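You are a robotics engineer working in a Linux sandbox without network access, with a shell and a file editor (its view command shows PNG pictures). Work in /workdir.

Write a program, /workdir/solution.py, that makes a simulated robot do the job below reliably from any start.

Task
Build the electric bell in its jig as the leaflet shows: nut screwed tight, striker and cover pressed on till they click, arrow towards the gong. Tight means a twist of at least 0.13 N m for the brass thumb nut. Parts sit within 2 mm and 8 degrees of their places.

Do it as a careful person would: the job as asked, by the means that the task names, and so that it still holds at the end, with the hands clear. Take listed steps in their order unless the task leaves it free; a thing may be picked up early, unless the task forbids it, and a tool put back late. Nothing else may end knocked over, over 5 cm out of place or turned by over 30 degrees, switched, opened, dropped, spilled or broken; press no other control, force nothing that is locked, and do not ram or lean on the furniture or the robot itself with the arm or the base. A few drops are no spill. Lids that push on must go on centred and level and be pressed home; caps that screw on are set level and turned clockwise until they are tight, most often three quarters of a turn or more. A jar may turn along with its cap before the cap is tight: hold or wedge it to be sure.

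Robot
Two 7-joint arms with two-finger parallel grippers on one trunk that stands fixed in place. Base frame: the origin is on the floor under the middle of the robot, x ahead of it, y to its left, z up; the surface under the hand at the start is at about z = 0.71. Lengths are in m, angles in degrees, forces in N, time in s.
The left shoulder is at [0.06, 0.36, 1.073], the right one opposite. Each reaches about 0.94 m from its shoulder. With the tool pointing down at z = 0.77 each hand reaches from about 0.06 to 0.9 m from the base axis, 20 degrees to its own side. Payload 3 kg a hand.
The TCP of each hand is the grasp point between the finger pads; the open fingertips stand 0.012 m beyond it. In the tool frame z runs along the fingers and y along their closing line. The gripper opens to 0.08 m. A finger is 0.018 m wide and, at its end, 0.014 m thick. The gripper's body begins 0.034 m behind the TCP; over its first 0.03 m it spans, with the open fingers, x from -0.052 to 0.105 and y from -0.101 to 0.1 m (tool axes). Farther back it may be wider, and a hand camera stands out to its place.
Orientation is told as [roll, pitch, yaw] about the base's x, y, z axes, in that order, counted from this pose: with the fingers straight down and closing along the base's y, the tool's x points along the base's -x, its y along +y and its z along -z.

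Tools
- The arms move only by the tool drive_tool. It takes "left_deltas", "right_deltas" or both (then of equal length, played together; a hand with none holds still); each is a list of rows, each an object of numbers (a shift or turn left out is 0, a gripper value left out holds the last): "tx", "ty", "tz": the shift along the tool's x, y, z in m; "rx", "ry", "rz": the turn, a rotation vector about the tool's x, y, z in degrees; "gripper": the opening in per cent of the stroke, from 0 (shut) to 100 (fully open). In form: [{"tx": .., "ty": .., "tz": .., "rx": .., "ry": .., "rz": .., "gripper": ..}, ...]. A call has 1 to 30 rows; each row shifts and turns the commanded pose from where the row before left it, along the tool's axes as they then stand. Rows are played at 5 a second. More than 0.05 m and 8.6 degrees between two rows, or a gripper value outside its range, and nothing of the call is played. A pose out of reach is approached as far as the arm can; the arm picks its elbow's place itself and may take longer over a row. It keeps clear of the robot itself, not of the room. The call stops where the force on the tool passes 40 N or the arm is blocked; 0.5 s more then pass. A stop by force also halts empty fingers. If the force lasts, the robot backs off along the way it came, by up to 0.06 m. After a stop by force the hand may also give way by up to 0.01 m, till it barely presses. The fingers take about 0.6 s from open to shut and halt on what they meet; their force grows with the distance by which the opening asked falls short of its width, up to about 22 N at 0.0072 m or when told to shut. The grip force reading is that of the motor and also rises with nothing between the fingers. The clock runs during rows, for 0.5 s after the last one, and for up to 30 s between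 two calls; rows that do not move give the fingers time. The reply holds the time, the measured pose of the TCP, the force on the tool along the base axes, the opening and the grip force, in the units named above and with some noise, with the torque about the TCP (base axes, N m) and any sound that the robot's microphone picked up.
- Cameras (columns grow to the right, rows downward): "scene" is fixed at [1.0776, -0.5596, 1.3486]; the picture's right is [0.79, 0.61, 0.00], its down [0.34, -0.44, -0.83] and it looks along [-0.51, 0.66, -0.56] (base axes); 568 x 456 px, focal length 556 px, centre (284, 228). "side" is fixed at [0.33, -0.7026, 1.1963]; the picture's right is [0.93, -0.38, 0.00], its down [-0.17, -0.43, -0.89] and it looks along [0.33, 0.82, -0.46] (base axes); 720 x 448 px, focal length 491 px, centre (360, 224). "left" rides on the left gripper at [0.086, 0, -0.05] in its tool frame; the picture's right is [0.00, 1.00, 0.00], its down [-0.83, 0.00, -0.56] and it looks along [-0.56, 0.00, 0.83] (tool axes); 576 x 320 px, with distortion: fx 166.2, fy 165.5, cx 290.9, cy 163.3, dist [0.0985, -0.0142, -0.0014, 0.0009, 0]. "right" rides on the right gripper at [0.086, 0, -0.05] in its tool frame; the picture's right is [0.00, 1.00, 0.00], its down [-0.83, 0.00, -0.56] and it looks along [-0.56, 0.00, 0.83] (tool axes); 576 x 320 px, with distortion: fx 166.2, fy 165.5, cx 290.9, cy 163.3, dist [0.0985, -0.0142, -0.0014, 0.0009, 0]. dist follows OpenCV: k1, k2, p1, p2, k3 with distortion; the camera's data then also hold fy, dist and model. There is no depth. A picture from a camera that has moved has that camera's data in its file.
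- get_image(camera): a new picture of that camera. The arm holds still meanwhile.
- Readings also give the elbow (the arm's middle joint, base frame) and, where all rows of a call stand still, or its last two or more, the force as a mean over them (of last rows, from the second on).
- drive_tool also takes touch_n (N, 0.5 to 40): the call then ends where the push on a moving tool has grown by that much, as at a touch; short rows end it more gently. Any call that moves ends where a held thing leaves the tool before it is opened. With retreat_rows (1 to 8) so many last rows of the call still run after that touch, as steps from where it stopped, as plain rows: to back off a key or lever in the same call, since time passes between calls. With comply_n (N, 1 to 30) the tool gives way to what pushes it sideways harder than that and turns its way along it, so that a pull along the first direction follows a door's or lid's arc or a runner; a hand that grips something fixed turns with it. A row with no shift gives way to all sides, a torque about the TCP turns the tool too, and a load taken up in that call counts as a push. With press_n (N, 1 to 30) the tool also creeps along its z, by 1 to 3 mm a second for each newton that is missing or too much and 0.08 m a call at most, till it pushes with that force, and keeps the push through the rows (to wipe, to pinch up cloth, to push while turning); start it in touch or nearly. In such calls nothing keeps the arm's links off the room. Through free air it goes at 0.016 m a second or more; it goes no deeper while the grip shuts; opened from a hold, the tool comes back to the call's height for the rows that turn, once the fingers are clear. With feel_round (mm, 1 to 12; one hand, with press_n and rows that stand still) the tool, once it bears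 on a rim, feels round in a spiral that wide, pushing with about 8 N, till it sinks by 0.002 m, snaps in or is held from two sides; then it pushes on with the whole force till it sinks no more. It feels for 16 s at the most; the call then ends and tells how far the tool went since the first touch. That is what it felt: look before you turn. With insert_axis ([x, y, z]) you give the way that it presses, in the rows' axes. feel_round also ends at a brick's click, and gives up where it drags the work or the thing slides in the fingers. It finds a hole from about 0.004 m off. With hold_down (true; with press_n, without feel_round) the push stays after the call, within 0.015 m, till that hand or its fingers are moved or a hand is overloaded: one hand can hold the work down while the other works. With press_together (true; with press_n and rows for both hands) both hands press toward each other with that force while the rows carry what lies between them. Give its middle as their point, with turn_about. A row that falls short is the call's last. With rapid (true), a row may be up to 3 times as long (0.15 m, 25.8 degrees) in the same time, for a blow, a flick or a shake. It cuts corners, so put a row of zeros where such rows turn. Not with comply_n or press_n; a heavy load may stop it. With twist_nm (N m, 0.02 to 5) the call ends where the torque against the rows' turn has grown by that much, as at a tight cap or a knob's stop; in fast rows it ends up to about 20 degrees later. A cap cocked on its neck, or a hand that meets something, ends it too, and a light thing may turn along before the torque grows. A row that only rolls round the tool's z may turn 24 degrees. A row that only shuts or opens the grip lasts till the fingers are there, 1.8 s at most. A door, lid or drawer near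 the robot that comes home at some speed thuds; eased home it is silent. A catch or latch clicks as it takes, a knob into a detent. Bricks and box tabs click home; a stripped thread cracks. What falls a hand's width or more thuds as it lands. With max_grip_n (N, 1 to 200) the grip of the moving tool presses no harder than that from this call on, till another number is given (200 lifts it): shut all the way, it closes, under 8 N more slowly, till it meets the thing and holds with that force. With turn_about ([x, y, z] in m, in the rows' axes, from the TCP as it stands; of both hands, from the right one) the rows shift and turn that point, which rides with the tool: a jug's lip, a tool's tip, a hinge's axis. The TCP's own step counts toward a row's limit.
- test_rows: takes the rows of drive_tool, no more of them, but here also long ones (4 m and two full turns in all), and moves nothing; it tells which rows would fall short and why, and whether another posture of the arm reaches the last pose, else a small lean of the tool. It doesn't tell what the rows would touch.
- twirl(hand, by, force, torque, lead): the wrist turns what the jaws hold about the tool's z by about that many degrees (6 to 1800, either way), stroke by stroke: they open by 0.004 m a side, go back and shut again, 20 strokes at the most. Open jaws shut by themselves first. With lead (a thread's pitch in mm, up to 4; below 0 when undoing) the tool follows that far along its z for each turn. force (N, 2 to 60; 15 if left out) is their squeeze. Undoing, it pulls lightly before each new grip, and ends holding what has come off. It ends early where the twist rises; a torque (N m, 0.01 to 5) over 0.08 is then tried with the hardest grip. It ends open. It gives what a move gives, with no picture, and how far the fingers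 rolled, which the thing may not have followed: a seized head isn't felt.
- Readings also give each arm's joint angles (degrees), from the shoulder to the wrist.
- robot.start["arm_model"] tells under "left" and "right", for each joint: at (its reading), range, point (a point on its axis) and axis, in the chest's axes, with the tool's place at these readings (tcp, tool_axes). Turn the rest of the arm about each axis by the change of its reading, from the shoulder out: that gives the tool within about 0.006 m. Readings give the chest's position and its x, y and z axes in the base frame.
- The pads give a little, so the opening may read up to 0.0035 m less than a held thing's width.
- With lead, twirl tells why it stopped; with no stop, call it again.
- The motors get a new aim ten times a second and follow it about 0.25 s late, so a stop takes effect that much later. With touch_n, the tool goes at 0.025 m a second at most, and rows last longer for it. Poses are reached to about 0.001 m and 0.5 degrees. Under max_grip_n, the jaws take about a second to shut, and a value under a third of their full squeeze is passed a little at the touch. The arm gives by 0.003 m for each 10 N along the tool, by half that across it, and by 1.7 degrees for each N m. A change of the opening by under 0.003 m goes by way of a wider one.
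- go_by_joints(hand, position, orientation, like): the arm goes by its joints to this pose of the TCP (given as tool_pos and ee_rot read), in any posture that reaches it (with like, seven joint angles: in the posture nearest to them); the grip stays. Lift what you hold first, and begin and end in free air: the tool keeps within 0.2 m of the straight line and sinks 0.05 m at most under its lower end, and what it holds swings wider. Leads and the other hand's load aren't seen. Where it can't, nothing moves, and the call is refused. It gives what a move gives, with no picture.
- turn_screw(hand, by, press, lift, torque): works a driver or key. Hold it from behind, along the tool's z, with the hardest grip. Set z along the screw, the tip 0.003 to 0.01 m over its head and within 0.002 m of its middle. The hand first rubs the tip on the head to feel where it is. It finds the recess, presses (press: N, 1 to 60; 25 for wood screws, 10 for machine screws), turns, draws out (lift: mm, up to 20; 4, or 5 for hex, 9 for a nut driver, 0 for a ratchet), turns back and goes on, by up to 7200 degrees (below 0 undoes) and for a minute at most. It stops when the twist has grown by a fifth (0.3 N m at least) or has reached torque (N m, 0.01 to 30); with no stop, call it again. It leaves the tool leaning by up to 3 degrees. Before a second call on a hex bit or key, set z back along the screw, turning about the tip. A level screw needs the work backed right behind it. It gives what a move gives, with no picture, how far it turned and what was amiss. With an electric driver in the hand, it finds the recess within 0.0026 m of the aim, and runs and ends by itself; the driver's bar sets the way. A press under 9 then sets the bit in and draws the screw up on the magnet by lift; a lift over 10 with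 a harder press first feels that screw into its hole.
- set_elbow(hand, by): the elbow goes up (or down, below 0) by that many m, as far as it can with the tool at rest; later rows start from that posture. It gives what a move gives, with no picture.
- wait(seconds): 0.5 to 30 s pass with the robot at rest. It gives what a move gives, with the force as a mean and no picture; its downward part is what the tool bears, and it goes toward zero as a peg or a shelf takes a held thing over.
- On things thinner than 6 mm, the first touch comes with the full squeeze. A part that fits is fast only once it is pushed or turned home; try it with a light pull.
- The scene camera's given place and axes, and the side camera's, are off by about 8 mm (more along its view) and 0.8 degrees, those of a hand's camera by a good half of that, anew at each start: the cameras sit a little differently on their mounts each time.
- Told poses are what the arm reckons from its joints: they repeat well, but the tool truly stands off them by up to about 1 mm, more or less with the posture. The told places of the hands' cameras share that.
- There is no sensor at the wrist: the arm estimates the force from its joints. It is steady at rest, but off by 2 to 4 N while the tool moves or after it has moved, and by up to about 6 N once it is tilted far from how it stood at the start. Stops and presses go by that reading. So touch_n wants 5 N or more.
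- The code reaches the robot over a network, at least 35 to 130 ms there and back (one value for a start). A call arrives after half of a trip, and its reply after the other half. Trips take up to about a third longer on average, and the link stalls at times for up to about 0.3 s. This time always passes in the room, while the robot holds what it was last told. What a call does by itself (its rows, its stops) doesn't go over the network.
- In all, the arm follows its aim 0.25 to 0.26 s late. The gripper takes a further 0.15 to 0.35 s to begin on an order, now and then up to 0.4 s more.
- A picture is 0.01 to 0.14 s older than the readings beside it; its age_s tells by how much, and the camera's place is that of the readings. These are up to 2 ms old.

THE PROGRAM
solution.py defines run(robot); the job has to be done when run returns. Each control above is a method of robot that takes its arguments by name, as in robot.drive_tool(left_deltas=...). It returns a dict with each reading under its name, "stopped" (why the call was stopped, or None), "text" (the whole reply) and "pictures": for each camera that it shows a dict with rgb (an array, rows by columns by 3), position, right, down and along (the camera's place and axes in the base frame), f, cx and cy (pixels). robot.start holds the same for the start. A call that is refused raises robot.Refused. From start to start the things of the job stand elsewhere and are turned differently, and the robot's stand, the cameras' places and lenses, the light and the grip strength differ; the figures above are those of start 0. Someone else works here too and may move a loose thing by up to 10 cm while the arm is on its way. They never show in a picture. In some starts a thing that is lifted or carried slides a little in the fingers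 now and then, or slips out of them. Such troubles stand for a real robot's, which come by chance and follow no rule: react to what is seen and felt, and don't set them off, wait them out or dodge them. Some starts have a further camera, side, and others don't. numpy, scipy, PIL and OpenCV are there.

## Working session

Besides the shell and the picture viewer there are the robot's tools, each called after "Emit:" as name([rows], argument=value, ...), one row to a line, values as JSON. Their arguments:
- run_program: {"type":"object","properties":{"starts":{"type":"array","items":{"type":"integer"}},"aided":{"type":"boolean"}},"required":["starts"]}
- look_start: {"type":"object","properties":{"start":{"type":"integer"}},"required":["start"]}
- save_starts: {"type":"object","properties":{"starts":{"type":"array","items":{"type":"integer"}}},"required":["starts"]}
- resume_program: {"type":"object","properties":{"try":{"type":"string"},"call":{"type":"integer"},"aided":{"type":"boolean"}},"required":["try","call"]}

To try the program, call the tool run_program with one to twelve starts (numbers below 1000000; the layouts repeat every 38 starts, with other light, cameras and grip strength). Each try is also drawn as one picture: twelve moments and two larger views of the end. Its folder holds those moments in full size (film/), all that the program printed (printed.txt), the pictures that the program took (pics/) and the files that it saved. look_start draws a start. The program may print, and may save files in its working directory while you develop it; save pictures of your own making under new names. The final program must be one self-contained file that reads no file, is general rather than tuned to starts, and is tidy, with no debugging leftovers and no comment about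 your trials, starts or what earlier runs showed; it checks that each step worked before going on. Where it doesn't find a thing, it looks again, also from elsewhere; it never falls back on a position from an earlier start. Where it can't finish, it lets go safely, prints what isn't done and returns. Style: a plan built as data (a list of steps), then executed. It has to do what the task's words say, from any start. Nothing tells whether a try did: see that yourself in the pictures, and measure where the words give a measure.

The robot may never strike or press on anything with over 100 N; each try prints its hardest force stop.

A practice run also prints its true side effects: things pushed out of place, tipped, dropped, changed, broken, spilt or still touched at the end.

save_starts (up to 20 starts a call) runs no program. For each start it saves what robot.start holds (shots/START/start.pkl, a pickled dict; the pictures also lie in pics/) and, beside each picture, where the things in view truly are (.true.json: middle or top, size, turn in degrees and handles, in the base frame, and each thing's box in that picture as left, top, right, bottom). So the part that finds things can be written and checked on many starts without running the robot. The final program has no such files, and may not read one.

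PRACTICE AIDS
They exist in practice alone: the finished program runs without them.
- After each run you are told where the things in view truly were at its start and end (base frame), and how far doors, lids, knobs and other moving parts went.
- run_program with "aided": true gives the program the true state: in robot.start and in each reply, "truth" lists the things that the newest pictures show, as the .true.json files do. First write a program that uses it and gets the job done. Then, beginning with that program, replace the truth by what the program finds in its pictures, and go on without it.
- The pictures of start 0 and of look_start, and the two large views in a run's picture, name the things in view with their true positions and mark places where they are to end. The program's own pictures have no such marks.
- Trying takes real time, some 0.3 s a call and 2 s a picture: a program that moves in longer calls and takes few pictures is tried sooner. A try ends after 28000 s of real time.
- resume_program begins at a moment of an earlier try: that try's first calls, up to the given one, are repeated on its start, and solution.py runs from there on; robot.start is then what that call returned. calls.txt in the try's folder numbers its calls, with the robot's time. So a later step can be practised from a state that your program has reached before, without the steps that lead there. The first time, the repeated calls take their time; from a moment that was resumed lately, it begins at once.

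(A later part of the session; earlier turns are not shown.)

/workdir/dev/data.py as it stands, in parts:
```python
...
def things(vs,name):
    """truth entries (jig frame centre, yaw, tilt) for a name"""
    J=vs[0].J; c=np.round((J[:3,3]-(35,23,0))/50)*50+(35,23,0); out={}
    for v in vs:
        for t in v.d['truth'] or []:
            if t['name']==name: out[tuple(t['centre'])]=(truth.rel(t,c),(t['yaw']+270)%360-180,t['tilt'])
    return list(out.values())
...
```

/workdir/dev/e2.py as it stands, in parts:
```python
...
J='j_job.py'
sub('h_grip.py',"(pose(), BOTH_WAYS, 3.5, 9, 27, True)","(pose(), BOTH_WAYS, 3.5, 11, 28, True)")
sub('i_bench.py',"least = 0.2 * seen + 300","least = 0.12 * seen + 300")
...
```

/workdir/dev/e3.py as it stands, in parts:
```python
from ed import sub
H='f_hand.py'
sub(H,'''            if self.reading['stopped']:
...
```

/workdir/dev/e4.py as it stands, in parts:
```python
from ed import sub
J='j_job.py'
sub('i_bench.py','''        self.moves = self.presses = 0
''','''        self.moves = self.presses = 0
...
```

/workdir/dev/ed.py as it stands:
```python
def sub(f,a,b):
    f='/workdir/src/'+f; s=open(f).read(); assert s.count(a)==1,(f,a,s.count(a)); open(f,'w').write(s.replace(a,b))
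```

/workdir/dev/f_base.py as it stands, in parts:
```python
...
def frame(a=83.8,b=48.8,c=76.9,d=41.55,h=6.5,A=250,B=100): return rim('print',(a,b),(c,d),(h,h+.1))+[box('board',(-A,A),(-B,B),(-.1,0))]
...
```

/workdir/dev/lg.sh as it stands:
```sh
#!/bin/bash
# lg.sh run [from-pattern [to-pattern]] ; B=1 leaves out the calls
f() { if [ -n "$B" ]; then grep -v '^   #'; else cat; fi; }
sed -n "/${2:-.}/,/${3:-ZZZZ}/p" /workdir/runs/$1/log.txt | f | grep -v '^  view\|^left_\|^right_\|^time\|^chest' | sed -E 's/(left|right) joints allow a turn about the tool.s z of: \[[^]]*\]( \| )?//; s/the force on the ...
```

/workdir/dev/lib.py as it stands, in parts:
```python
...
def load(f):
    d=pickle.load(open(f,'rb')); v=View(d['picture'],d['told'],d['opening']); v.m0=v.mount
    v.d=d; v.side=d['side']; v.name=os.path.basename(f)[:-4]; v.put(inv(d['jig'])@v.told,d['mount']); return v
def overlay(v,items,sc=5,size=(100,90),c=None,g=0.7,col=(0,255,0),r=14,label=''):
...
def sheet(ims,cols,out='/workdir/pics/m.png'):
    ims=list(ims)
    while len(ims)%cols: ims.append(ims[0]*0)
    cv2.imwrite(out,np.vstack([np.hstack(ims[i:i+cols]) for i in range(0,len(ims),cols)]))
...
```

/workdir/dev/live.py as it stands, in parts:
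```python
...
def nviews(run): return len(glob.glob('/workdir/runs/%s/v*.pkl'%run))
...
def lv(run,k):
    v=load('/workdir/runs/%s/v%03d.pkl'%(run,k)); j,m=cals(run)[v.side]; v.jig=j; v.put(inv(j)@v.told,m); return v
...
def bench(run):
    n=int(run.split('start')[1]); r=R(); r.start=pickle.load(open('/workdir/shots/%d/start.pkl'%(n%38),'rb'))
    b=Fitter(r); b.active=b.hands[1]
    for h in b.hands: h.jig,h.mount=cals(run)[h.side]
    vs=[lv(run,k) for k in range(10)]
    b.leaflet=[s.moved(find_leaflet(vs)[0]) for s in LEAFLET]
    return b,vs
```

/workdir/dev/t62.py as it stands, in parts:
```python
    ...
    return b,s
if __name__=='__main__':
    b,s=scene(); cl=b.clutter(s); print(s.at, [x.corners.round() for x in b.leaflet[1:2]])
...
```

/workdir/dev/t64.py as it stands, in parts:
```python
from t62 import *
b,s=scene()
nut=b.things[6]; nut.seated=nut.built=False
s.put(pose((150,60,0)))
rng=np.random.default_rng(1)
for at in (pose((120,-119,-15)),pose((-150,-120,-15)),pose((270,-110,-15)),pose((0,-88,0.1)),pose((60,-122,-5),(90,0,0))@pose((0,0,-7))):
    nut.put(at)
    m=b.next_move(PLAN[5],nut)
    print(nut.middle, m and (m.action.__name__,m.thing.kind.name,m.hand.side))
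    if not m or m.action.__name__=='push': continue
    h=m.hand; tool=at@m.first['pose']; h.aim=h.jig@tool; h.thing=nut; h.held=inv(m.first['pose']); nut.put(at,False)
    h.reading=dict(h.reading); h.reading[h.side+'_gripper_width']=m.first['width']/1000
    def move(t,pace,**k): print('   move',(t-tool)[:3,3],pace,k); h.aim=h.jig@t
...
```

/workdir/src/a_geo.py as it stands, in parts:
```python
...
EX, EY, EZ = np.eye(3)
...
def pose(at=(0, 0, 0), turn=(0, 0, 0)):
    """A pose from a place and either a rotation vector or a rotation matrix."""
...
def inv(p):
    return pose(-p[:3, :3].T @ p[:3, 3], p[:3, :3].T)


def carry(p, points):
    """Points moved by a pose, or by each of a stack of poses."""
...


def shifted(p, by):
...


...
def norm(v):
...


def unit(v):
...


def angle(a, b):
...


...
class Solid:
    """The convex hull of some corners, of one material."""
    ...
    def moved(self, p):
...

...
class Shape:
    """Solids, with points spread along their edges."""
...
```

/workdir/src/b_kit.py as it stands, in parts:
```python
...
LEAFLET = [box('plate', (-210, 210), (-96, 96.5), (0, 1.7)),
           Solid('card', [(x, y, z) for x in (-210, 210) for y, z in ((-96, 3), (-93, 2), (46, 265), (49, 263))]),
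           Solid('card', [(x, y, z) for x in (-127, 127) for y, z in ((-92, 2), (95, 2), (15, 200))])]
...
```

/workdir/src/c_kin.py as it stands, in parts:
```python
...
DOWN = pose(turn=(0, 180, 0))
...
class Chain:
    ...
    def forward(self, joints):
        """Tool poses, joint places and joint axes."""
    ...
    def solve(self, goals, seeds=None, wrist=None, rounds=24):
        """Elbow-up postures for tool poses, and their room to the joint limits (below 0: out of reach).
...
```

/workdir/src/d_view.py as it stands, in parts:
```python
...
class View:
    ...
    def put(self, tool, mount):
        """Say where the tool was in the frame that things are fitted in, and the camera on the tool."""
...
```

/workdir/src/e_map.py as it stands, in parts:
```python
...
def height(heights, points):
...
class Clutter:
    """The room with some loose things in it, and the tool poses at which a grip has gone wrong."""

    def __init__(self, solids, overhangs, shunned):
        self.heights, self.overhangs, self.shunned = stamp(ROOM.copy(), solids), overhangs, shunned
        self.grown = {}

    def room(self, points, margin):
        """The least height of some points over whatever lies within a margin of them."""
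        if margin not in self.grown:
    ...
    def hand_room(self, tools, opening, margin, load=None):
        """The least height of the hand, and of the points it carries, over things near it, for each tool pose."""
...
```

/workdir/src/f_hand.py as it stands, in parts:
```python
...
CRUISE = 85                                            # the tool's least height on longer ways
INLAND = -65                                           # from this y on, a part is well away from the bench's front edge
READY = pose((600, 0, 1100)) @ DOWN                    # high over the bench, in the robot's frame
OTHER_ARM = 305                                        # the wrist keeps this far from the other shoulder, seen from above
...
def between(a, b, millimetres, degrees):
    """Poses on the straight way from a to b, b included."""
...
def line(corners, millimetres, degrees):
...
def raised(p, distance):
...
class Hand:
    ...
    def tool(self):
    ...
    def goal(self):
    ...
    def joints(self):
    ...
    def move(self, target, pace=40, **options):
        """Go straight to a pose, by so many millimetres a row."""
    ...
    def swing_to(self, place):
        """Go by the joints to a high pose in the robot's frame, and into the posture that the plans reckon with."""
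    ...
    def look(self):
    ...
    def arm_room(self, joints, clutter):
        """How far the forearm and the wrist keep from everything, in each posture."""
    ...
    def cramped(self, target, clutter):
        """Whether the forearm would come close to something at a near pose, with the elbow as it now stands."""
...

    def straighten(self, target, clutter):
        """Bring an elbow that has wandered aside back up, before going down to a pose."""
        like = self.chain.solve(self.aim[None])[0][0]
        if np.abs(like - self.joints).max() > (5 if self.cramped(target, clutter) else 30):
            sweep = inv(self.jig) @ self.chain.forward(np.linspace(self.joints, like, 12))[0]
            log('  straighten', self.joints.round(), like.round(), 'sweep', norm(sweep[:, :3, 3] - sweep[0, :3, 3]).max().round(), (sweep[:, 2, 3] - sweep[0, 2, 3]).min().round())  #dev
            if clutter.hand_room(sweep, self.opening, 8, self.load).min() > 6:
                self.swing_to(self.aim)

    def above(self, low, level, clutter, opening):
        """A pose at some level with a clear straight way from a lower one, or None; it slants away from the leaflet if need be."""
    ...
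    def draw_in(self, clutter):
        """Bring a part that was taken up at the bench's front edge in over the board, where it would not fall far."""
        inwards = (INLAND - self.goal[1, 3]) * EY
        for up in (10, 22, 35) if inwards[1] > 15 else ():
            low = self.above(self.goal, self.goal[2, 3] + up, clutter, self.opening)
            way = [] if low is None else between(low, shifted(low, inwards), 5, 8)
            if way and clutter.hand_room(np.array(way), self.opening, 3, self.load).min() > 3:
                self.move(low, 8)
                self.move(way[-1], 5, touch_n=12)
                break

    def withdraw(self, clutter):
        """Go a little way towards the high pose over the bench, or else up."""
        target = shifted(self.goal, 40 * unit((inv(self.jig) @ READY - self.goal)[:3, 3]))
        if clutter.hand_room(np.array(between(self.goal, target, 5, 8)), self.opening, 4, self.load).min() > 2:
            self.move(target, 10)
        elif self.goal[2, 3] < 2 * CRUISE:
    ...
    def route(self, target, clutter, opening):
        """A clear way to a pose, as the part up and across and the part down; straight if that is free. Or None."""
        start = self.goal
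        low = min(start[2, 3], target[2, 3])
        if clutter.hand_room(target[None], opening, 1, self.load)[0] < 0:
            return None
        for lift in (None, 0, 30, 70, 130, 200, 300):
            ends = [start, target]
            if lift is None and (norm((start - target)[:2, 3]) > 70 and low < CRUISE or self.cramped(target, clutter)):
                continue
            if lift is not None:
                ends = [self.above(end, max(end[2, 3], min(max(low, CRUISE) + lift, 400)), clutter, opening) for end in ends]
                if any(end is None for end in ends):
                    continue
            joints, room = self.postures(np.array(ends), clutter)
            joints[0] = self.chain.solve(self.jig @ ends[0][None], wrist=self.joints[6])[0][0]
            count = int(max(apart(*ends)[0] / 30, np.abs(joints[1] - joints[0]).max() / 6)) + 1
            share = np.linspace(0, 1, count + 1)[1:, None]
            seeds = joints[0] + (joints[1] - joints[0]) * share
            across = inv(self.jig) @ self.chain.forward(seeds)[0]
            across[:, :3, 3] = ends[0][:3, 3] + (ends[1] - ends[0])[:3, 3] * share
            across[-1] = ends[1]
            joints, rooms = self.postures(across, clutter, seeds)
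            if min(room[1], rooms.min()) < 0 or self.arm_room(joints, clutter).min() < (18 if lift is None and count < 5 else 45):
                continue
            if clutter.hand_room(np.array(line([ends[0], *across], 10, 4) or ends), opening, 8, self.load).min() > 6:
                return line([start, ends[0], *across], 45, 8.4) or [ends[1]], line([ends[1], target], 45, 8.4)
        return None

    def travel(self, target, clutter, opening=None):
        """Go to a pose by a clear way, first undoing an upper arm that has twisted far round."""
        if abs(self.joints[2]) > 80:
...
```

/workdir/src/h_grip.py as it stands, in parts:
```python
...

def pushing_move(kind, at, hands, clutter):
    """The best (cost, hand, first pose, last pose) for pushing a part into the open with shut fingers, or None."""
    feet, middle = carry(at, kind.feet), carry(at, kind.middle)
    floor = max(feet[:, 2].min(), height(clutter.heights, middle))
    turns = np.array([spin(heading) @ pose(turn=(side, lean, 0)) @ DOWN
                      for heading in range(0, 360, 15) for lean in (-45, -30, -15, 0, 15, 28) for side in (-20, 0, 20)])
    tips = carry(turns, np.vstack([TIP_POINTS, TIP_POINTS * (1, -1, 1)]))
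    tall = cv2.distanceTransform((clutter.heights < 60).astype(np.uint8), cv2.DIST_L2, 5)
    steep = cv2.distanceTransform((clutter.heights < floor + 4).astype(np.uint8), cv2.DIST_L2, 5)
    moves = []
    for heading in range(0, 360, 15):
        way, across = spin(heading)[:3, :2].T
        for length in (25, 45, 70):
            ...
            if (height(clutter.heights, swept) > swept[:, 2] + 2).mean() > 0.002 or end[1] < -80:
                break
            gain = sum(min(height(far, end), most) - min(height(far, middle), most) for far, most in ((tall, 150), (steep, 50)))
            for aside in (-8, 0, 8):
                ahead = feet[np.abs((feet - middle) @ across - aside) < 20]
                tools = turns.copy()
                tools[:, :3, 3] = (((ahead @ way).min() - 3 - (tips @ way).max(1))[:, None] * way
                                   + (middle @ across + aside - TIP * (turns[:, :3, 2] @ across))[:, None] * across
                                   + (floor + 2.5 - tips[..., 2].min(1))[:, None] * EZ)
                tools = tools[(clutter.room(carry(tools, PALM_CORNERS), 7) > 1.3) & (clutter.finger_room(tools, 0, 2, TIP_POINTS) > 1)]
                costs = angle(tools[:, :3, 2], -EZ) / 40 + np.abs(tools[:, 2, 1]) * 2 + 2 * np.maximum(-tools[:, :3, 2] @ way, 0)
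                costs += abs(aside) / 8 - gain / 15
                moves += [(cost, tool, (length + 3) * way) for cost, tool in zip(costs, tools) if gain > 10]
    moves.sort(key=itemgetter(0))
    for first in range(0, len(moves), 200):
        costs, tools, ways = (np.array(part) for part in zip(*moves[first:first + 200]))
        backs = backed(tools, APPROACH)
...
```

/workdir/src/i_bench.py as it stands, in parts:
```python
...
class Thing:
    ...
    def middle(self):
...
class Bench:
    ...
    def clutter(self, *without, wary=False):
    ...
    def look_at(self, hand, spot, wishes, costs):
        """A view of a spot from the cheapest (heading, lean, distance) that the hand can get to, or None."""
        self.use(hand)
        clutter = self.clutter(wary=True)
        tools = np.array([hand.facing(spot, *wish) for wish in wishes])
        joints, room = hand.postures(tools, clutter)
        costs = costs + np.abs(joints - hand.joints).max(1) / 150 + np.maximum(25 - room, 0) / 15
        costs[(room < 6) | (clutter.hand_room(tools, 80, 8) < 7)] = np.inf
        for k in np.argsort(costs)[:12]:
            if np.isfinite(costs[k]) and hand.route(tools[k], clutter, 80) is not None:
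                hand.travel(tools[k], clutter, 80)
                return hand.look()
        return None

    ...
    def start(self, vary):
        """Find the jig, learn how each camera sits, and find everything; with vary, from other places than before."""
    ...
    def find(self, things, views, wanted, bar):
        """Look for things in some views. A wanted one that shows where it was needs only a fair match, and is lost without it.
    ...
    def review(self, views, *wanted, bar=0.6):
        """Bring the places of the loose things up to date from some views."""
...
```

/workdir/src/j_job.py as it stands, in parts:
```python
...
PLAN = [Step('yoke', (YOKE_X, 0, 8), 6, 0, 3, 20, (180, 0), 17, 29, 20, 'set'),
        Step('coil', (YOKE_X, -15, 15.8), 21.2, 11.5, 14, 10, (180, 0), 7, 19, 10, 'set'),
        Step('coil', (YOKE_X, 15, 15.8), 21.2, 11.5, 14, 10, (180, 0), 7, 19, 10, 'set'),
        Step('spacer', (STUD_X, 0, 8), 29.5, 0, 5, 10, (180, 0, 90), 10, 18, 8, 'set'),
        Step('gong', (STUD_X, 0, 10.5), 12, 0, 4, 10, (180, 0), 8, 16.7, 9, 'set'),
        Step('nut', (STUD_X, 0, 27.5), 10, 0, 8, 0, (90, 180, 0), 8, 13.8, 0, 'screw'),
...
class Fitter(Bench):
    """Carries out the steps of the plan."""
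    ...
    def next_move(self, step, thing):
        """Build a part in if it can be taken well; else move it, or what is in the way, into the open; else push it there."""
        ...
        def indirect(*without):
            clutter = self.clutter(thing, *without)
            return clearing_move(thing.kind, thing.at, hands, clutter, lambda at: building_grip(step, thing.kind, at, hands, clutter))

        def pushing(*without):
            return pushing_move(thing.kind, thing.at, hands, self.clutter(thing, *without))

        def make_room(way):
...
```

View /workdir/runs/025_start8/film.png

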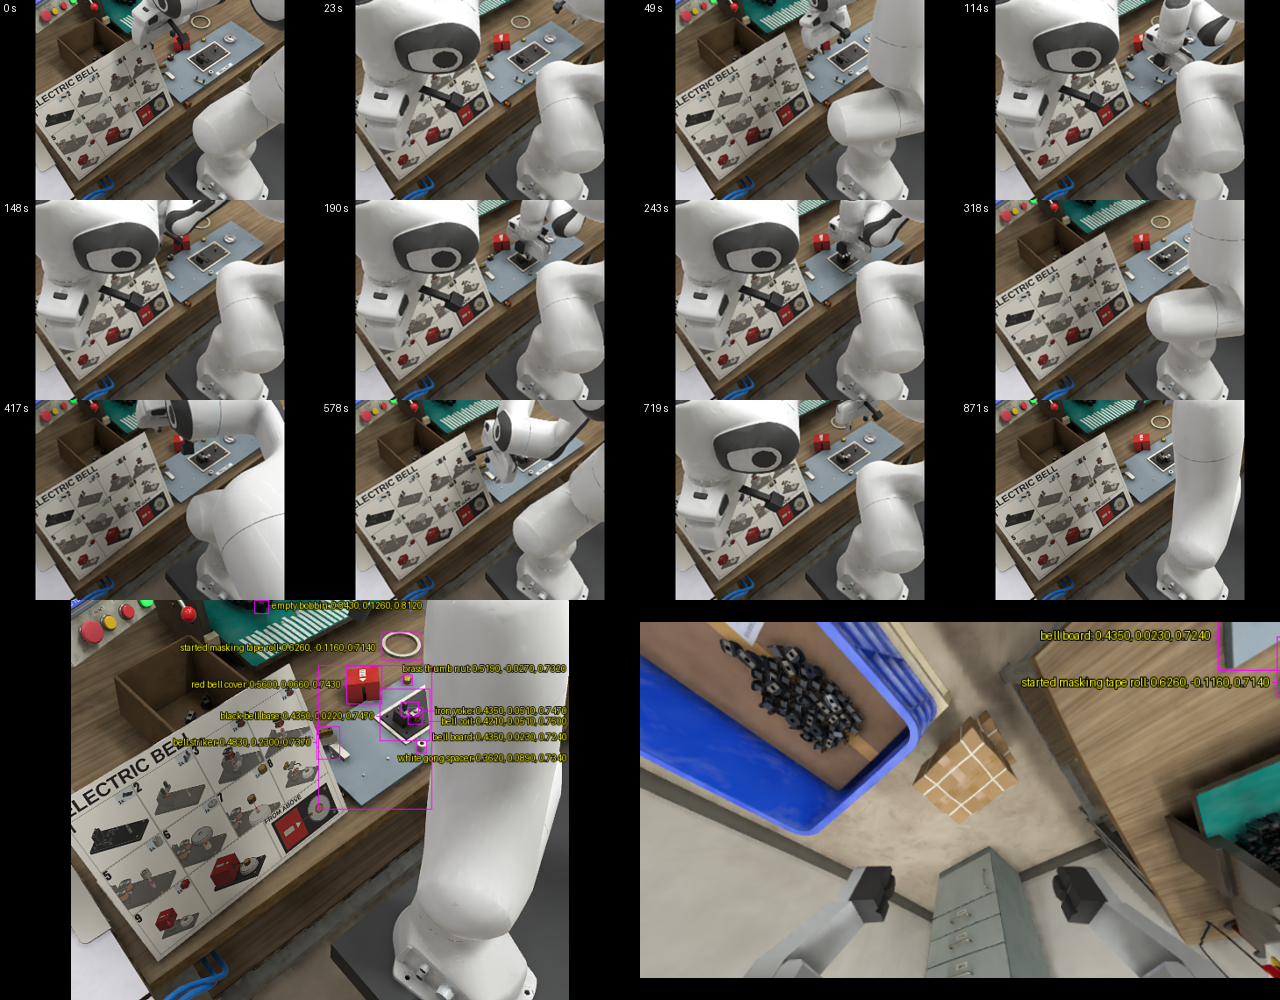

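```bash
cd /workdir; W=150 dev/lg.sh 025_start8 | tail -12; cat src/c_kin.py; cat dev/live.py; cat > dev/t67.py <<'P'
from lib import *
def log(*a): pass
class R: Refused=KeyError
r=R(); r.start=pickle.load(open('/workdir/shots/8/start.pkl','rb')); b=Fitter(r); h=b.hands[1]
v=[load(f) for f in sorted(glob.glob('/workdir/runs/025_start8/v*.pkl'))[-3:]]
h.jig=[x for x in v if x.side=='left'][0].d['jig']
top=pose((332.65,320.8,1112.3))@pose(turn=Rotation.from_euler('xyz',[0.49,-21.53,-30.2],degrees=True).as_rotvec(degrees=True))@DOWN
tools=np.array([inv(h.jig)@raised(top,-d) for d in range(0,320,30)])
j,room=h.chain.solve(h.jig@tools); print(np.c_[tools[:,2,3],j,room].round())
P
cd dev; python3 t67.py
```

```text
ADVANCE coil t864 found seated (array([-29.3, -15. , 25.3]), 0)
 twisted [156.6 -13.4 -119.5 117.8 162.4 -33.3 -207.5]
 #353 t866 l drive n15 g- -> [-84.94 41.2 276.94] F[1. -1. -1.] w80.0 gf0 j[156 -13 -119] left hand out of reach, approached as far as the arm can: ro
 #354 t866 l drive n4 g- -> [-82.74 42.99 279.04] F[-1. -0. -1.] w80.0 gf0 j[156 -13 -119] left hand out of reach, approached as far as the arm can: r
SETBACK the hand fell short of its aim
ADVANCE coil t866 found seated (array([-29.3, -15. , 25.3]), 0)
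 twisted [155.9 -13.3 -118.9 117.5 162.4 -32.8 -207.7]
 #355 t868 l drive n15 g- -> [-83.04 44.59 281.44] F[1. -1. 1.] w80.0 gf0 j[155 -13 -118] left hand out of reach, approached as far as the arm can: ro
 #356 t869 l drive n5 g- -> [-76.34 53.07 291.86] F[1. -1. 0.] w80.0 gf0 j[155 -14 -118] left hand out of reach, approached as far as the arm can: row
SETBACK the hand fell short of its aim
 #357 t870 l drive n15 g- -> [-76.74 54.07 292.76] F[0. -0. -1.] w80.0 gf0 j[154 -14 -117] left hand out of reach, approached as far as the arm can: r
 #358 t871 l drive n4 g- -> [-71.44 60.27 297.07] F[1. 3. -2.] w80.0 gf0 j[156 -15 -118] left hand out of reach, approached as far as the arm can: row
# ---------------------------------------------------------------- arm kinematics

DOWN = pose(turn=(0, 180, 0))


def tool_pose(reading, side):
    turn = Rotation.from_euler('xyz', reading[side + '_ee_rot'], degrees=True).as_matrix()
    return pose(1000 * np.array(reading[side + '_tool_pos']), turn) @ DOWN


class Chain:
    """One arm's joints, for whole stacks of postures at once."""

    def __init__(self, start, side):
        model = start['arm_model'][side]
        chest = pose(1000 * np.array(start['chest position']), np.array(start['chest axes']).T)
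        self.zero = np.array(model['at'])
        self.low, self.high = np.array(model['range']).T
        self.points = carry(chest, 1000 * np.array(model['point']))
        self.axes = unit(np.array(model['axis']) @ chest[:3, :3].T)
        self.tool = tool_pose(start, side)
        self.sense = np.sign(self.axes[6] @ self.tool[:3, 2])          # the arms are mirror images

    def forward(self, joints):
        """Tool poses, joint places and joint axes."""
        count = len(joints)
        turn, shift = np.tile(np.eye(3), (count, 1, 1)), np.zeros((count, 3))
        points, axes = [], []
        for point, axis, change in zip(self.points, self.axes, (joints - self.zero).T):
            points.append(turn @ point + shift)
            axes.append(turn @ axis)
            turn = turn @ Rotation.from_rotvec(change[:, None] * axis, degrees=True).as_matrix()
            shift = points[-1] - turn @ point
        frames = np.tile(np.eye(4), (count, 1, 1))
        frames[:, :3, :3], frames[:, :3, 3] = turn, shift
        return frames @ self.tool, np.stack(points, 1), np.stack(axes, 1)

    def solve(self, goals, seeds=None, wrist=None, rounds=24):
        """Elbow-up postures for tool poses, and their room to the joint limits (below 0: out of reach).

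        They are sought from some seeds, or else with the last joint within half a turn of a given angle."""
        if seeds is None:
            ahead = goals[:, :3, 3] - 150 * goals[:, :3, 2] - self.points[0]
            joints = np.tile([0., 25, 0, 110, 0, 45, 0], (len(goals), 1))
            joints[:, 0] = np.degrees(np.arctan2(ahead[:, 1], ahead[:, 0])) * self.sense
            tools, _, axes = self.forward(joints)
            twist = Rotation.from_matrix(goals[:, :3, :3] @ tools[:, :3, :3].transpose(0, 2, 1)).as_quat()
            roll = 2 * np.degrees(np.arctan2((twist[:, :3] * axes[:, 6]).sum(1), twist[:, 3]))
            middle = (self.low[6] + self.high[6]) / 2 if wrist is None else wrist
            joints[:, 6] = (roll - middle + 180) % 360 - 180 + middle
        else:
            joints = np.array(seeds, float)
        for turn in range(rounds):
            tools, points, axes = self.forward(joints)
            twist = Rotation.from_matrix(goals[:, :3, :3] @ tools[:, :3, :3].transpose(0, 2, 1)).as_rotvec()
            miss = np.c_[(goals - tools)[:, :3, 3] / 300, twist]
            rates = np.concatenate([np.cross(axes, tools[:, None, :3, 3] - points) / 300, axes], 2)
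            wish = np.zeros_like(joints)
            if turn < rounds - 5:
                wish[:, 2] = -0.3 * joints[:, 2]
                wish += np.maximum(self.low + 25 - joints, 0) - np.maximum(joints - self.high + 25, 0)
            wish = np.radians(wish)[:, :, None]
            square = rates.transpose(0, 2, 1) @ rates + 1e-3 * np.eye(6)
            step = wish + rates @ np.linalg.solve(square, miss[:, :, None] - rates.transpose(0, 2, 1) @ wish)
            step = np.degrees(step[:, :, 0])
            joints = joints + step / np.maximum(1, np.abs(step).max(1, keepdims=True) / 20)
            joints = np.clip(joints, self.low, self.high)
        room = np.minimum(joints - self.low, self.high - joints)
        room[:, 3] = np.minimum(joints[:, 3] - 30, room[:, 3])
        return joints, np.where(norm(miss) < 0.005, room.min(1), -1)
from lib import *
import lib
def log(*a): pass
lib.log=log
class R: Refused=KeyError
def pk(run,k): return pickle.load(open('/workdir/runs/%s/v%03d.pkl'%(run,k),'rb'))
def nviews(run): return len(glob.glob('/workdir/runs/%s/v*.pkl'%run))
@lru_cache
def cals(run):
    out={}
    for k in range(nviews(run)-1,9,-1):
        d=pk(run,k); out.setdefault(d['side'],(d['jig'],d['mount']))
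        if len(out)==2: break
    for side,ks in (('right',range(5)),('left',range(5,10))):
        if side not in out:
            vs=[load('/workdir/runs/%s/v%03d.pkl'%(run,k)) for k in ks]
            out[side]=calibrate(vs,vs[0].d["jig"],find_pads(vs,vs[0].d["mount"]))[1:]
    return out
def lv(run,k):
    v=load('/workdir/runs/%s/v%03d.pkl'%(run,k)); j,m=cals(run)[v.side]; v.jig=j; v.put(inv(j)@v.told,m); return v
def truth(v,name): return [(carry(inv(v.jig),1000*np.array(t['centre'])),t) for t in v.d['truth'] or [] if name in t['name'] and 'wound' not in t['name'] and 'taped' not in t['name']]
def bench(run):
    n=int(run.split('start')[1]); r=R(); r.start=pickle.load(open('/workdir/shots/%d/start.pkl'%(n%38),'rb'))
    b=Fitter(r); b.active=b.hands[1]
    for h in b.hands: h.jig,h.mount=cals(run)[h.side]
    vs=[lv(run,k) for k in range(10)]
    b.leaflet=[s.moved(find_leaflet(vs)[0]) for s in LEAFLET]
    return b,vs
[[ 388.   -0.  -70.    2.  169.   14.   62.  -33.    5.]
 [ 358.   -0.  -70.    3.  174.   15.   58.  -35.    0.]
 [ 328.   -1.  -70.    5.  174.   18.   54.  -36.   -1.]
 [ 298.   -1.  -70.    7.  174.   21.   50.  -38.   -1.]
 [ 268.   -1.  -71.   10.  174.   26.   47.  -41.   -1.]
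 [ 238.   -1.  -72.   15.  174.   32.   45.  -43.   -1.]
 [ 208.    1.  -81.   22.  174.   40.   49.  -44.   -1.]
 [ 178.    3.  -72.   27.  174.   50.   40.  -49.   -1.]
 [ 148.   33.  -18.   -8.  174.  100.   -1. -105.   -1.]
 [ 118.   26.   -7.   -7.  168.  131.    4. -142.    6.]
 [  88.   16.    1.   -0.  164.  144.    9. -158.   10.]]
```

```bash
cd /workdir/dev; python3 - <<'P'
from ed import sub
sub('f_hand.py','''INLAND = -65                                           # from this y on, a part is well away from the bench's front edge
''','''INLAND = np.array([-170, -65, -np.inf])                # from this x and y on, the leaflet and the bench's front edge are well away
''')
sub('f_hand.py','''        """Bring a part that was taken up at the bench's front edge in over the board, where it would not fall far."""
        inwards = (INLAND - self.goal[1, 3]) * EY
        for up in (10, 22, 35) if inwards[1] > 15 else ():
            low = self.above(self.goal, self.goal[2, 3] + up, clutter, self.opening)
            way = [] if low is None else between(low, shifted(low, inwards), 5, 8)
            if way and clutter.hand_room(np.array(way), self.opening, 3, self.load).min() > 3:
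                self.move(low, 8)
                self.move(way[-1], 5, touch_n=12)
                break

    def withdraw(self, clutter):
        """Go a little way towards the high pose over the bench, or else up."""
        target = shifted(self.goal, 40 * unit((inv(self.jig) @ READY - self.goal)[:3, 3]))
        if clutter.hand_room(np.array(between(self.goal, target, 5, 8)), self.opening, 4, self.load).min() > 2:
''','''        """Bring a part that was taken up by the leaflet or at the bench's front edge into the open, where a fall can't lose it."""
        inwards = np.maximum(INLAND - self.goal[:3, 3], 0)
        for shift, up in product((inwards, inwards * EY, inwards * EX), (10, 22, 35)):
            low = self.above(self.goal, self.goal[2, 3] + up, clutter, self.opening) if norm(shift) > 15 else None
            way = [] if low is None else between(low, shifted(low, shift), 5, 8)
            if way and clutter.hand_room(np.array(way), self.opening, 3, self.load).min() > 3:
                self.move(low, 8)
                self.move(way[-1], 5, touch_n=12)
                break

    def withdraw(self, clutter):
        """Go to the high pose over the bench by the joints, or a little way towards it, or else up."""
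        target = shifted(self.goal, 40 * unit((inv(self.jig) @ READY - self.goal)[:3, 3]))
        if self.goal[2, 3] > 2 * CRUISE and self.can_swing(READY, clutter):
            self.swing_to(READY)
        elif clutter.hand_room(np.array(between(self.goal, target, 5, 8)), self.opening, 4, self.load).min() > 2:
''')
sub('f_hand.py','''    def straighten(self, target, clutter):
        """Bring an elbow that has wandered aside back up, before going down to a pose."""
        like = self.chain.solve(self.aim[None])[0][0]
        if np.abs(like - self.joints).max() > (5 if self.cramped(target, clutter) else 30):
            sweep = inv(self.jig) @ self.chain.forward(np.linspace(self.joints, like, 12))[0]
            log('  straighten', self.joints.round(), like.round(), 'sweep', norm(sweep[:, :3, 3] - sweep[0, :3, 3]).max().round(), (sweep[:, 2, 3] - sweep[0, 2, 3]).min().round())  #dev
            if clutter.hand_room(sweep, self.opening, 8, self.load).min() > 6:
                self.swing_to(self.aim)
''','''    def can_swing(self, place, clutter):
        """Whether the hand has room to go by the joints to a pose in the robot's frame."""
        sweep = self.chain.forward(np.linspace(self.joints, self.chain.solve(place[None])[0][0], 24))[0]
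        return clutter.hand_room(inv(self.jig) @ sweep, self.opening, 8, self.load).min() > 6

    def straighten(self, target, clutter):
        """Bring an elbow that has wandered aside back up, before going down to a pose."""
        astray = np.abs(self.chain.solve(self.aim[None])[0][0] - self.joints).max()
        if astray > (5 if self.cramped(target, clutter) else 30) and self.can_swing(self.aim, clutter):
            log('  straighten', self.joints.round(), astray.round())  #dev
            self.swing_to(self.aim)
''')
sub('f_hand.py','''            if min(room[1], rooms.min()) < 0 or self.arm_room(joints, clutter).min() < (18 if lift is None and count < 5 else 45):
                continue
            if clutter.hand_room(np.array(line([ends[0], *across], 10, 4) or ends), opening, 8, self.load).min() > 6:
                return line([start, ends[0], *across], 45, 8.4) or [ends[1]], line([ends[1], target], 45, 8.4)
''','''            if min(room[1], rooms.min()) < 0 or self.arm_room(joints, clutter).min() < (18 if lift is None and count < 5 else 45):
                continue
            down = line([ends[1], target], 45, 8.4)
            if len(down) > 1 and self.chain.solve(self.jig @ np.array(down[:-1]))[1].min() < 0:
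                continue
            if clutter.hand_room(np.array(line([ends[0], *across], 10, 4) or ends), opening, 8, self.load).min() > 6:
                return line([start, ends[0], *across], 45, 8.4) or [ends[1]], down
''')
sub('i_bench.py','''        costs[(room < 6) | (clutter.hand_room(tools, 80, 8) < 7)] = np.inf
''','''        costs += sum(3 * (norm((tools - tool)[:, :3, 3]) < 5) for tool in self.shunned)
        costs[(room < 6) | (clutter.hand_room(tools, 80, 8) < 7)] = np.inf
''')
sub('i_bench.py','''                hand.travel(tools[k], clutter, 80)
                return hand.look()
''','''                self.shunned.append(tools[k])
                hand.travel(tools[k], clutter, 80)
                self.shunned.pop()
                return hand.look()
''')
sub('e_map.py','and the tool poses at which a grip has gone wrong.','and the tool poses at which a grip or a look has gone wrong.')
P
head -30 ../src/a_geo.py; cd ..; W=170 B=1 dev/lg.sh 025_start5 | grep -B12 -A14 "no room"; W=170 B=1 dev/lg.sh 025_start35 | grep -B22 -A14 "no room"
```

```text
"""Builds the electric bell in its jig: yoke, two coils, spacer, gong, thumb nut, striker and cover.

The hand cameras find the jig and the parts by matching models of them to the pictures. PLAN, near the end, lists the
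steps; Fitter carries them out one by one, with whichever hand suits, and looks at each seat before it goes on.
"""
from collections import namedtuple
from functools import lru_cache
from operator import itemgetter

import cv2
import numpy as np
from scipy.spatial import ConvexHull
from scipy.spatial.transform import Rotation

EX, EY, EZ = np.eye(3)


# ---------------------------------------------------------------- poses (4 x 4 matrices, mm and degrees)

def pose(at=(0, 0, 0), turn=(0, 0, 0)):
    """A pose from a place and either a rotation vector or a rotation matrix."""
    turn = np.asarray(turn, float)
    out = np.eye(4)
    out[:3, :3] = turn if turn.ndim == 2 else cv2.Rodrigues(np.radians(turn))[0]
    out[:3, 3] = at
    return out


def spin(degrees):
    return pose(turn=(0, 0, degrees))
 seat fit [0.71] [0.8 -1.08 -0.83] [-2.07 -1.73 0.37] raw [0.76 -1.03 -0.3 ]
ADVANCE nut t815 found (array([257.6, -14.2, -4.9]), 89)
 move ('shift', 'nut', 'right')
 find nut q1.10 seen 3888 [258.7 -14.3 -3. ] tilt 114 was [257.6 -14.2 -4.9] False
ADVANCE nut t834 found (array([258.7, -14.3, -3. ]), 114)
 move ('shift', 'nut', 'right')
 grip cost 2.3 pinch 0 turn 270 lean -105 aside -3 gap 14 width 20.0 z [0.16 -0.01 -0.99]
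 last look [-0.09 0.08 -0.04] [-0. 0.03 0.38]
 set down at [140. 30. 10.] tilt 90.0
 straighten [-11. 28. 31. 126. -13. 44. -150.] [21. 24. 0. 126. 8. 44. -165.] sweep 11.0 -9.0
 in hand [0.39 0.8 0.75 0.66 0.71]
 TRUE slip [-1.2 0. 1.7] fit [1.2 0. -0.7] tilt 114 mine 90 119
SETBACK there is no room to set the nut down
ADVANCE nut t870 (array([258.6, -14.2, -3. ]), 114)
 set down at [130. 30. 10.89] tilt 119.04052987867755
 in hand [1.13 1.12 0.78 0.78 0.71]
 TRUE slip [-2.4 0. 2.5] fit [0. 0.1 0. ] tilt 114 mine 119 119
ADVANCE nut t882 found (array([130.2, 30.2, 13.1]), 119)
 move ('shift', 'nut', 'right')
 find nut q1.87 seen 3385 [129.9 21.6 10. ] tilt 91 was [130.2 30.2 13.1] False
ADVANCE nut t894 found (array([129.9, 21.6, 10. ]), 91)
 move ('shift', 'nut', 'right')
 grip cost 5.5 pinch 0 turn 345 lean 70 aside 0 gap 14 width 20.0 z [0.07 -0.36 -0.93]
 last look [0.07 0.07 0.15] [-0.03 -0.01 -0.22]
 set down at [130. -30. 10.76] tilt 27.999999999999996
 in hand [1.14 1.21 1.02 1.07 1.18]
 TRUE slip [-0.2 -0.6 0.5] fit [-0.3 -0.1 0.1] tilt 27 mine 28 28
SETBACK dropped on purpose
ADVANCE coil t291 seated (array([-46.2, -24.5, 5.9]), 0)
 seat fit [-0.71 -0.7 -0.71 -0.64 -0.62] [0.65 0.02 18.67] [-127.04 -123.55 3.04] raw [0.61 -0.07 19.08]
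SETBACK the coil is not in its seat
ADVANCE coil t300 found seated (array([-29.3, -15. , 25.3]), 0)
 seat fit [0.36 -0.03 0.35 0.08 -0.02] [0.42 0.7 0.88] [0.02 0.94 -0.84] raw [0.29 0.85 0.93]
 find coil q0.53 seen 9213 [-53.2 -31.2 21.8] tilt 19 was [-29.3 15. 25.3] False
ADVANCE coil t310 (array([-29.3, 15. , 25.3]), 0)
 find coil q0.66 seen 9544 [-52.9 -31.8 21.8] tilt 16 was [-29.3 15. 25.3] False
 straighten [65. 35. -31. 105. 31. 53. 40.] [37. 30. 0. 107. 10. 48. 53.] sweep 13.0 -12.0
 find coil q0.45 seen 15908 [-53.4 -31.2 21.6] tilt 19 was [-29.3 15. 25.3] False
 find coil q0.47 seen 24004 [-52.4 -32.5 21.2] tilt 16 was [-29.3 15. 25.3] False
ADVANCE coil t398 found (array([-52.4, -32.5, 21.2]), 16)
 move ('shift', 'coil', 'right')
 find coil q0.46 seen 9937 [-53.3 -31.3 20.8] tilt 15 was [-52.4 -32.5 21.2] False
ADVANCE coil t428 found (array([-53.3, -31.3, 20.8]), 16)
 move ('shift', 'coil', 'right')
 grip cost 0.2 pinch 0 turn 60 lean -25 aside 0 gap 14 width 27.0 z [-0.11 -0.13 -0.99]
 last look [0.34 0.01 0.1 ] [-0.03 -0. 0.17]
 set down at [-140. 10. 9.52] tilt 0.0
 in hand [-0.83 -0.19 -0.15 -0.22 -0.37]
 TRUE slip [-1.9 0.4 -6.3] fit [-2.6 0.1 -5.8] tilt 39 mine 0 38
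SETBACK there is no room to set the coil down
ADVANCE coil t467 (array([-53. , -31.3, 20.9]), 16)
 set down at [-140. 10. 15.77] tilt 38.196569403607796
 in hand [0.8 0.79 0.37 0.56 0.25]
 TRUE slip [1.2 -0.2 -0.1] fit [0.2 -0. -0.1] tilt 38 mine 38 38
ADVANCE coil t485 found (array([-140.4, 10. , 16.5]), 38)
 move ('build_in', 'coil', 'right')
 straighten [13. 49. 37. 94. -36. 50. -126.] [44. 41. 0. 95. 1. 43. -147.] sweep 27.0 -23.0
 find coil q2.11 seen 9806 [-139.8 13.3 9.8] tilt 0 was [-140.4 10. 16.5] False
ADVANCE coil t498 found (array([-139.8, 13.3, 9.8]), 0)
 move ('build_in', 'coil', 'right')
 grip cost 2.7 pinch 0 turn 180 lean 5 aside 0 gap 14 width 23.8 z [0.06 0.06 -1. ]
 last look [0.04 -0.05 0.29] [0.13 -0.18 -0.28]
 in hand [1.02 0.97 1.04 0.86 0.69]
 TRUE slip [-0.3 0.3 0.1] fit [-0.2 -0. -0.3] tilt 1 mine 0 0
```

```bash
cd /workdir/dev; python3 - <<'P'
from ed import sub
sub('a_geo.py','from operator import','from itertools import product\nfrom operator import')
P
cat > t68.py <<'P'
from live import *
run='025_start8'
b,vs=bench(run); b.find(b.things,vs,b.things,0.25)
for t in b.things: print(t.kind.name,t.found,t.middle.round())
y=b.things[8]; y.put(pose(PLAN[0].seat)); y.seated=y.built=True
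cs=sorted(b.things[3:5],key=lambda t:t.middle[0]); cs[1].put(pose(PLAN[1].seat)); cs[1].seated=cs[1].built=True
c=cs[0]; n=nviews(run)
late=[lv(run,k) for k in range(n-30,n)]; late=[v for v in late if norm(v.tool[:2,3]-(-270,-55))<60][-2:]
c.put(pose((-272,-55,0))@pose(-c.kind.middle)); b.review(late,c); print(c.found,c.middle,angle(c.at[:3,2],EZ),c.at[:3,2]); print(b.leaflet[1].corners.round())
pickle.dump(([(h.jig,h.mount) for h in b.hands],[s.corners for s in b.leaflet],[t.at for t in b.things]),open('/tmp/b8.pkl','wb'))
leaf=b.leaflet
for d in (0,5,10,15,20,30,40):
    b.leaflet=[s.moved(pose((-d,0,0))) for s in leaf]
    m=b.next_move(PLAN[2],c); print(d,m and (m.action.__name__,m.thing.kind.name,m.hand.side))
b.leaflet=leaf
h=b.hands[1]; h.reading=dict(h.reading); J=np.array([155.9,-13.3,-118.9,117.5,162.4,-32.8,-207.7]); h.reading['left_joint angles']=J
h.aim=h.chain.forward(J[None])[0][0]; print(h.goal[:3,3],h.can_swing(READY,b.clutter()),h.can_swing(h.aim,b.clutter()))
js=np.linspace(J,h.chain.solve(READY[None])[0][0],12); print((inv(h.jig)@h.chain.forward(js)[0])[:,:3,3].round(), h.arm_room(js,b.clutter()).round())
P
python3 t68.py; python3 t64.py
```

```text
cover True [-43. 125.  19.]
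tape True [139. 191. -10.]
gong True [144.  15.   9.]
coil True [-134.   94.   10.]
coil True [-234. -121.   -3.]
striker True [-208.   47.   13.]
nut True [50. 84.  7.]
spacer True [-66. -73.   9.]
yoke True [-127.  -76.   15.]
False [-272.  -55.    0.] 0.0 [0. 0. 1.]
[[-695. -110.  -13.]
 [-695. -107.  -14.]
 [-703.   31.  250.]
 [-703.   34.  248.]
 [-275.  -89.  -11.]
 [-275.  -86.  -12.]
 [-284.   52.  252.]
 [-284.   55.  250.]]
0 ('shift', 'coil', 'left')
5 ('shift', 'coil', 'left')
10 ('shift', 'coil', 'left')
15 ('shift', 'coil', 'left')
20 ('shift', 'coil', 'left')
30 ('shift', 'coil', 'left')
40 ('shift', 'coil', 'left')
[-82.73  42.97 278.95] True True
[[-83.  43. 279.]
 [-81. 117. 339.]
 [-69. 172. 413.]
 [-44. 203. 487.]
 [ -6. 211. 546.]
 [ 37. 204. 578.]
 [ 79. 189. 580.]
 [109. 174. 553.]
 [119. 162. 509.]
 [107. 156. 457.]
 [ 73. 157. 410.]
 [ 23. 164. 376.]] [204. 219. 244. 283. 288. 301. 322. 340. 349. 337. 321. 304.]
[ 120.   -119.     -8.13] ('build_in', 'nut', 'left')
   move [ 0.  0. 22.] 8 {}
   move [ 0. 54. 22.] 5 {'touch_n': 12}
   move [ 0. 54. 67.] 8 {}
[-150.   -120.     -8.13] ('build_in', 'nut', 'left')
   move [-0.  0. 22.] 8 {}
   move [-0. 55. 22.] 5 {'touch_n': 12}
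   move [-0. 55. 67.] 8 {}
[ 270.   -110.     -8.13] ('build_in', 'nut', 'left')
   move [ 0.  0. 10.] 8 {}
   move [ 0. 45. 10.] 5 {'touch_n': 12}
   move [ 0. 45. 55.] 8 {}
[  0.   -88.     6.97] ('build_in', 'nut', 'left')
   move [-0.  0. 10.] 8 {}
   move [-0. 23. 10.] 5 {'touch_n': 12}
   move [-0. 23. 55.] 8 {}
[  60.   -121.87   -5.  ] ('shift', 'nut', 'left')
   move [ 0.  0. 22.] 8 {}
   move [ 0.   62.17 22.  ] 5 {'touch_n': 12}
   move [ 0.   62.17 67.  ] 8 {}
```

```bash
cd /workdir/dev; grep -A14 "DROP coil" ../runs/025_start8/log.txt | grep view; cat > t69.py <<'P'
from live import *
run='025_start8'
def scene():
    cal,leaf,ats=pickle.load(open('/tmp/b8.pkl','rb'))
    r=R(); r.start=pickle.load(open('/workdir/shots/8/start.pkl','rb')); b=Fitter(r); b.active=b.hands[1]
    for h,c in zip(b.hands,cal): h.jig,h.mount=c
    b.leaflet=[Solid(s.material,c) for s,c in zip(LEAFLET,leaf)]
    for t,a in zip(b.things,ats): t.put(a)
    for t in (b.things[8],b.things[3]): t.seated=t.built=True
    return b,b.things[4]
if __name__=='__main__':
    b,c=scene()
    ks=[k for k in range(nviews(run)) if norm(lv(run,k).tool[:2,3]-(-235,-65))<25 and k>25]; print(ks)
    vs=[lv(run,k) for k in ks if lv(run,k).side=='left'][:2]
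    b.review(vs,c); print(c.found,c.middle,angle(c.at[:3,2],EZ),c.at[:3,2]); pickle.dump(c.at,open('/tmp/c8.pkl','wb'))
    sheet([overlay(v,[(c.kind,c.at),(Shape(b.leaflet,4),np.eye(4))],4,(200,170),c.middle) for v in vs],2)
    leaf=b.leaflet
    for d in (0,3,6,10,15,20,30):
        b.leaflet=[s.moved(pose((-d,0,0))) for s in leaf]
        m=b.next_move(PLAN[2],c); print(d,m and (m.action.__name__,m.thing.kind.name,m.hand.side))
P
python3 t69.py
```

```text
  view 30 left [-233.73  -62.93   87.88]
[30, 31]
True [-271.81  -55.43    0.37] 79.73846546738683 [-0.66  0.73  0.18]
0 None
3 None
6 None
10 ('push', 'coil', 'right')
15 ('push', 'coil', 'right')
20 ('push', 'coil', 'right')
30 ('push', 'coil', 'right')
```

View /workdir/pics/m.png

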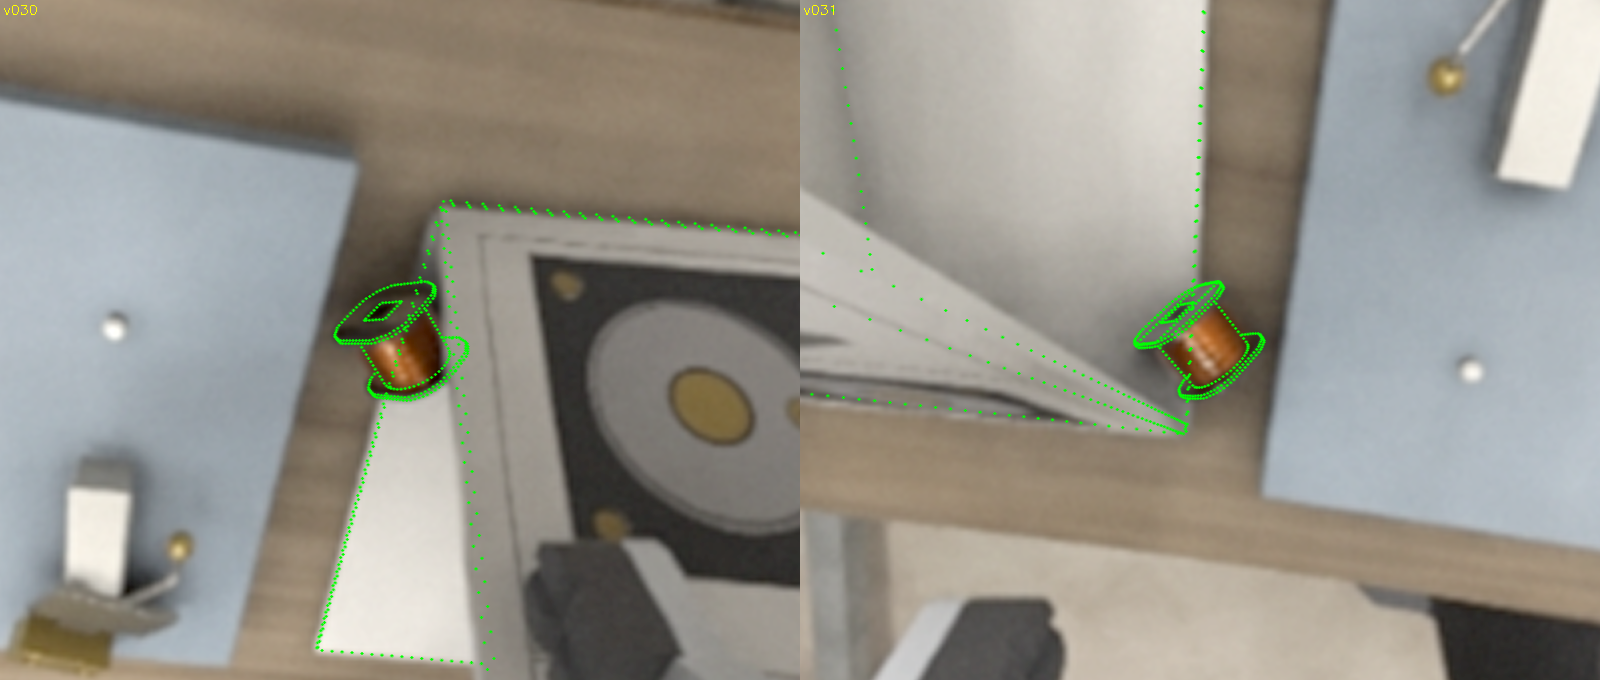

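```bash
cd /workdir/dev; cp ../src/h_grip.py /tmp/h_grip_old.py; python3 - <<'P'
from ed import sub
sub('h_grip.py','''def pushing_move(kind, at, hands, clutter):
    """The best (cost, hand, first pose, last pose) for pushing a part into the open with shut fingers, or None."""
    feet, middle = carry(at, kind.feet), carry(at, kind.middle)
    floor = max(feet[:, 2].min(), height(clutter.heights, middle))
''','''def pushing_move(kind, at, hands, clutter, share):
    """The best (cost, hand, first pose, last pose) for pushing a part into the open with shut fingers, or None.

    The fingertips meet it at some share of its height."""
    feet, middle = carry(at, kind.feet), carry(at, kind.middle)
    floor = max(feet[:, 2].min(), height(clutter.heights, middle))
    level = max(floor + 2.5, floor + share * (feet[:, 2].max() - floor))
''')
sub('h_grip.py',"(floor + 2.5 - tips[..., 2].min(1))","(level - tips[..., 2].min(1))")
sub('j_job.py','''            return pushing_move(thing.kind, thing.at, hands, self.clutter(thing, *without))
''','''            clutter = self.clutter(thing, *without)
            return pushing_move(thing.kind, thing.at, hands, clutter, 0) or pushing_move(thing.kind, thing.at, hands, clutter, 0.65)
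''')
P
cat > t70.py <<'P'
from t69 import *
b,c=scene(); at=pickle.load(open('/tmp/c8.pkl','rb'))
def chain(t,at,k):
    out=[]
    for _ in range(6):
        t.put(at); m=b.next_move(PLAN[k],t)
        if m and m.action.__name__=='push' and m.thing is t:
            way=(m.second-m.first)[:3,3]; at=shifted(at,way-3*unit(way)); out.append(('push',way.round().tolist(),m.first[2,3].round()))
        else: out.append(m and (m.action.__name__,m.thing.kind.name)); break
    return out
print(chain(c,at,2))
P
time python3 t70.py
```

```text
[('push', [-14.0, 24.0, 0.0], np.float64(20.0)), None]
real	0m38.390s
user	1m0.372s
sys	0m3.056s
```

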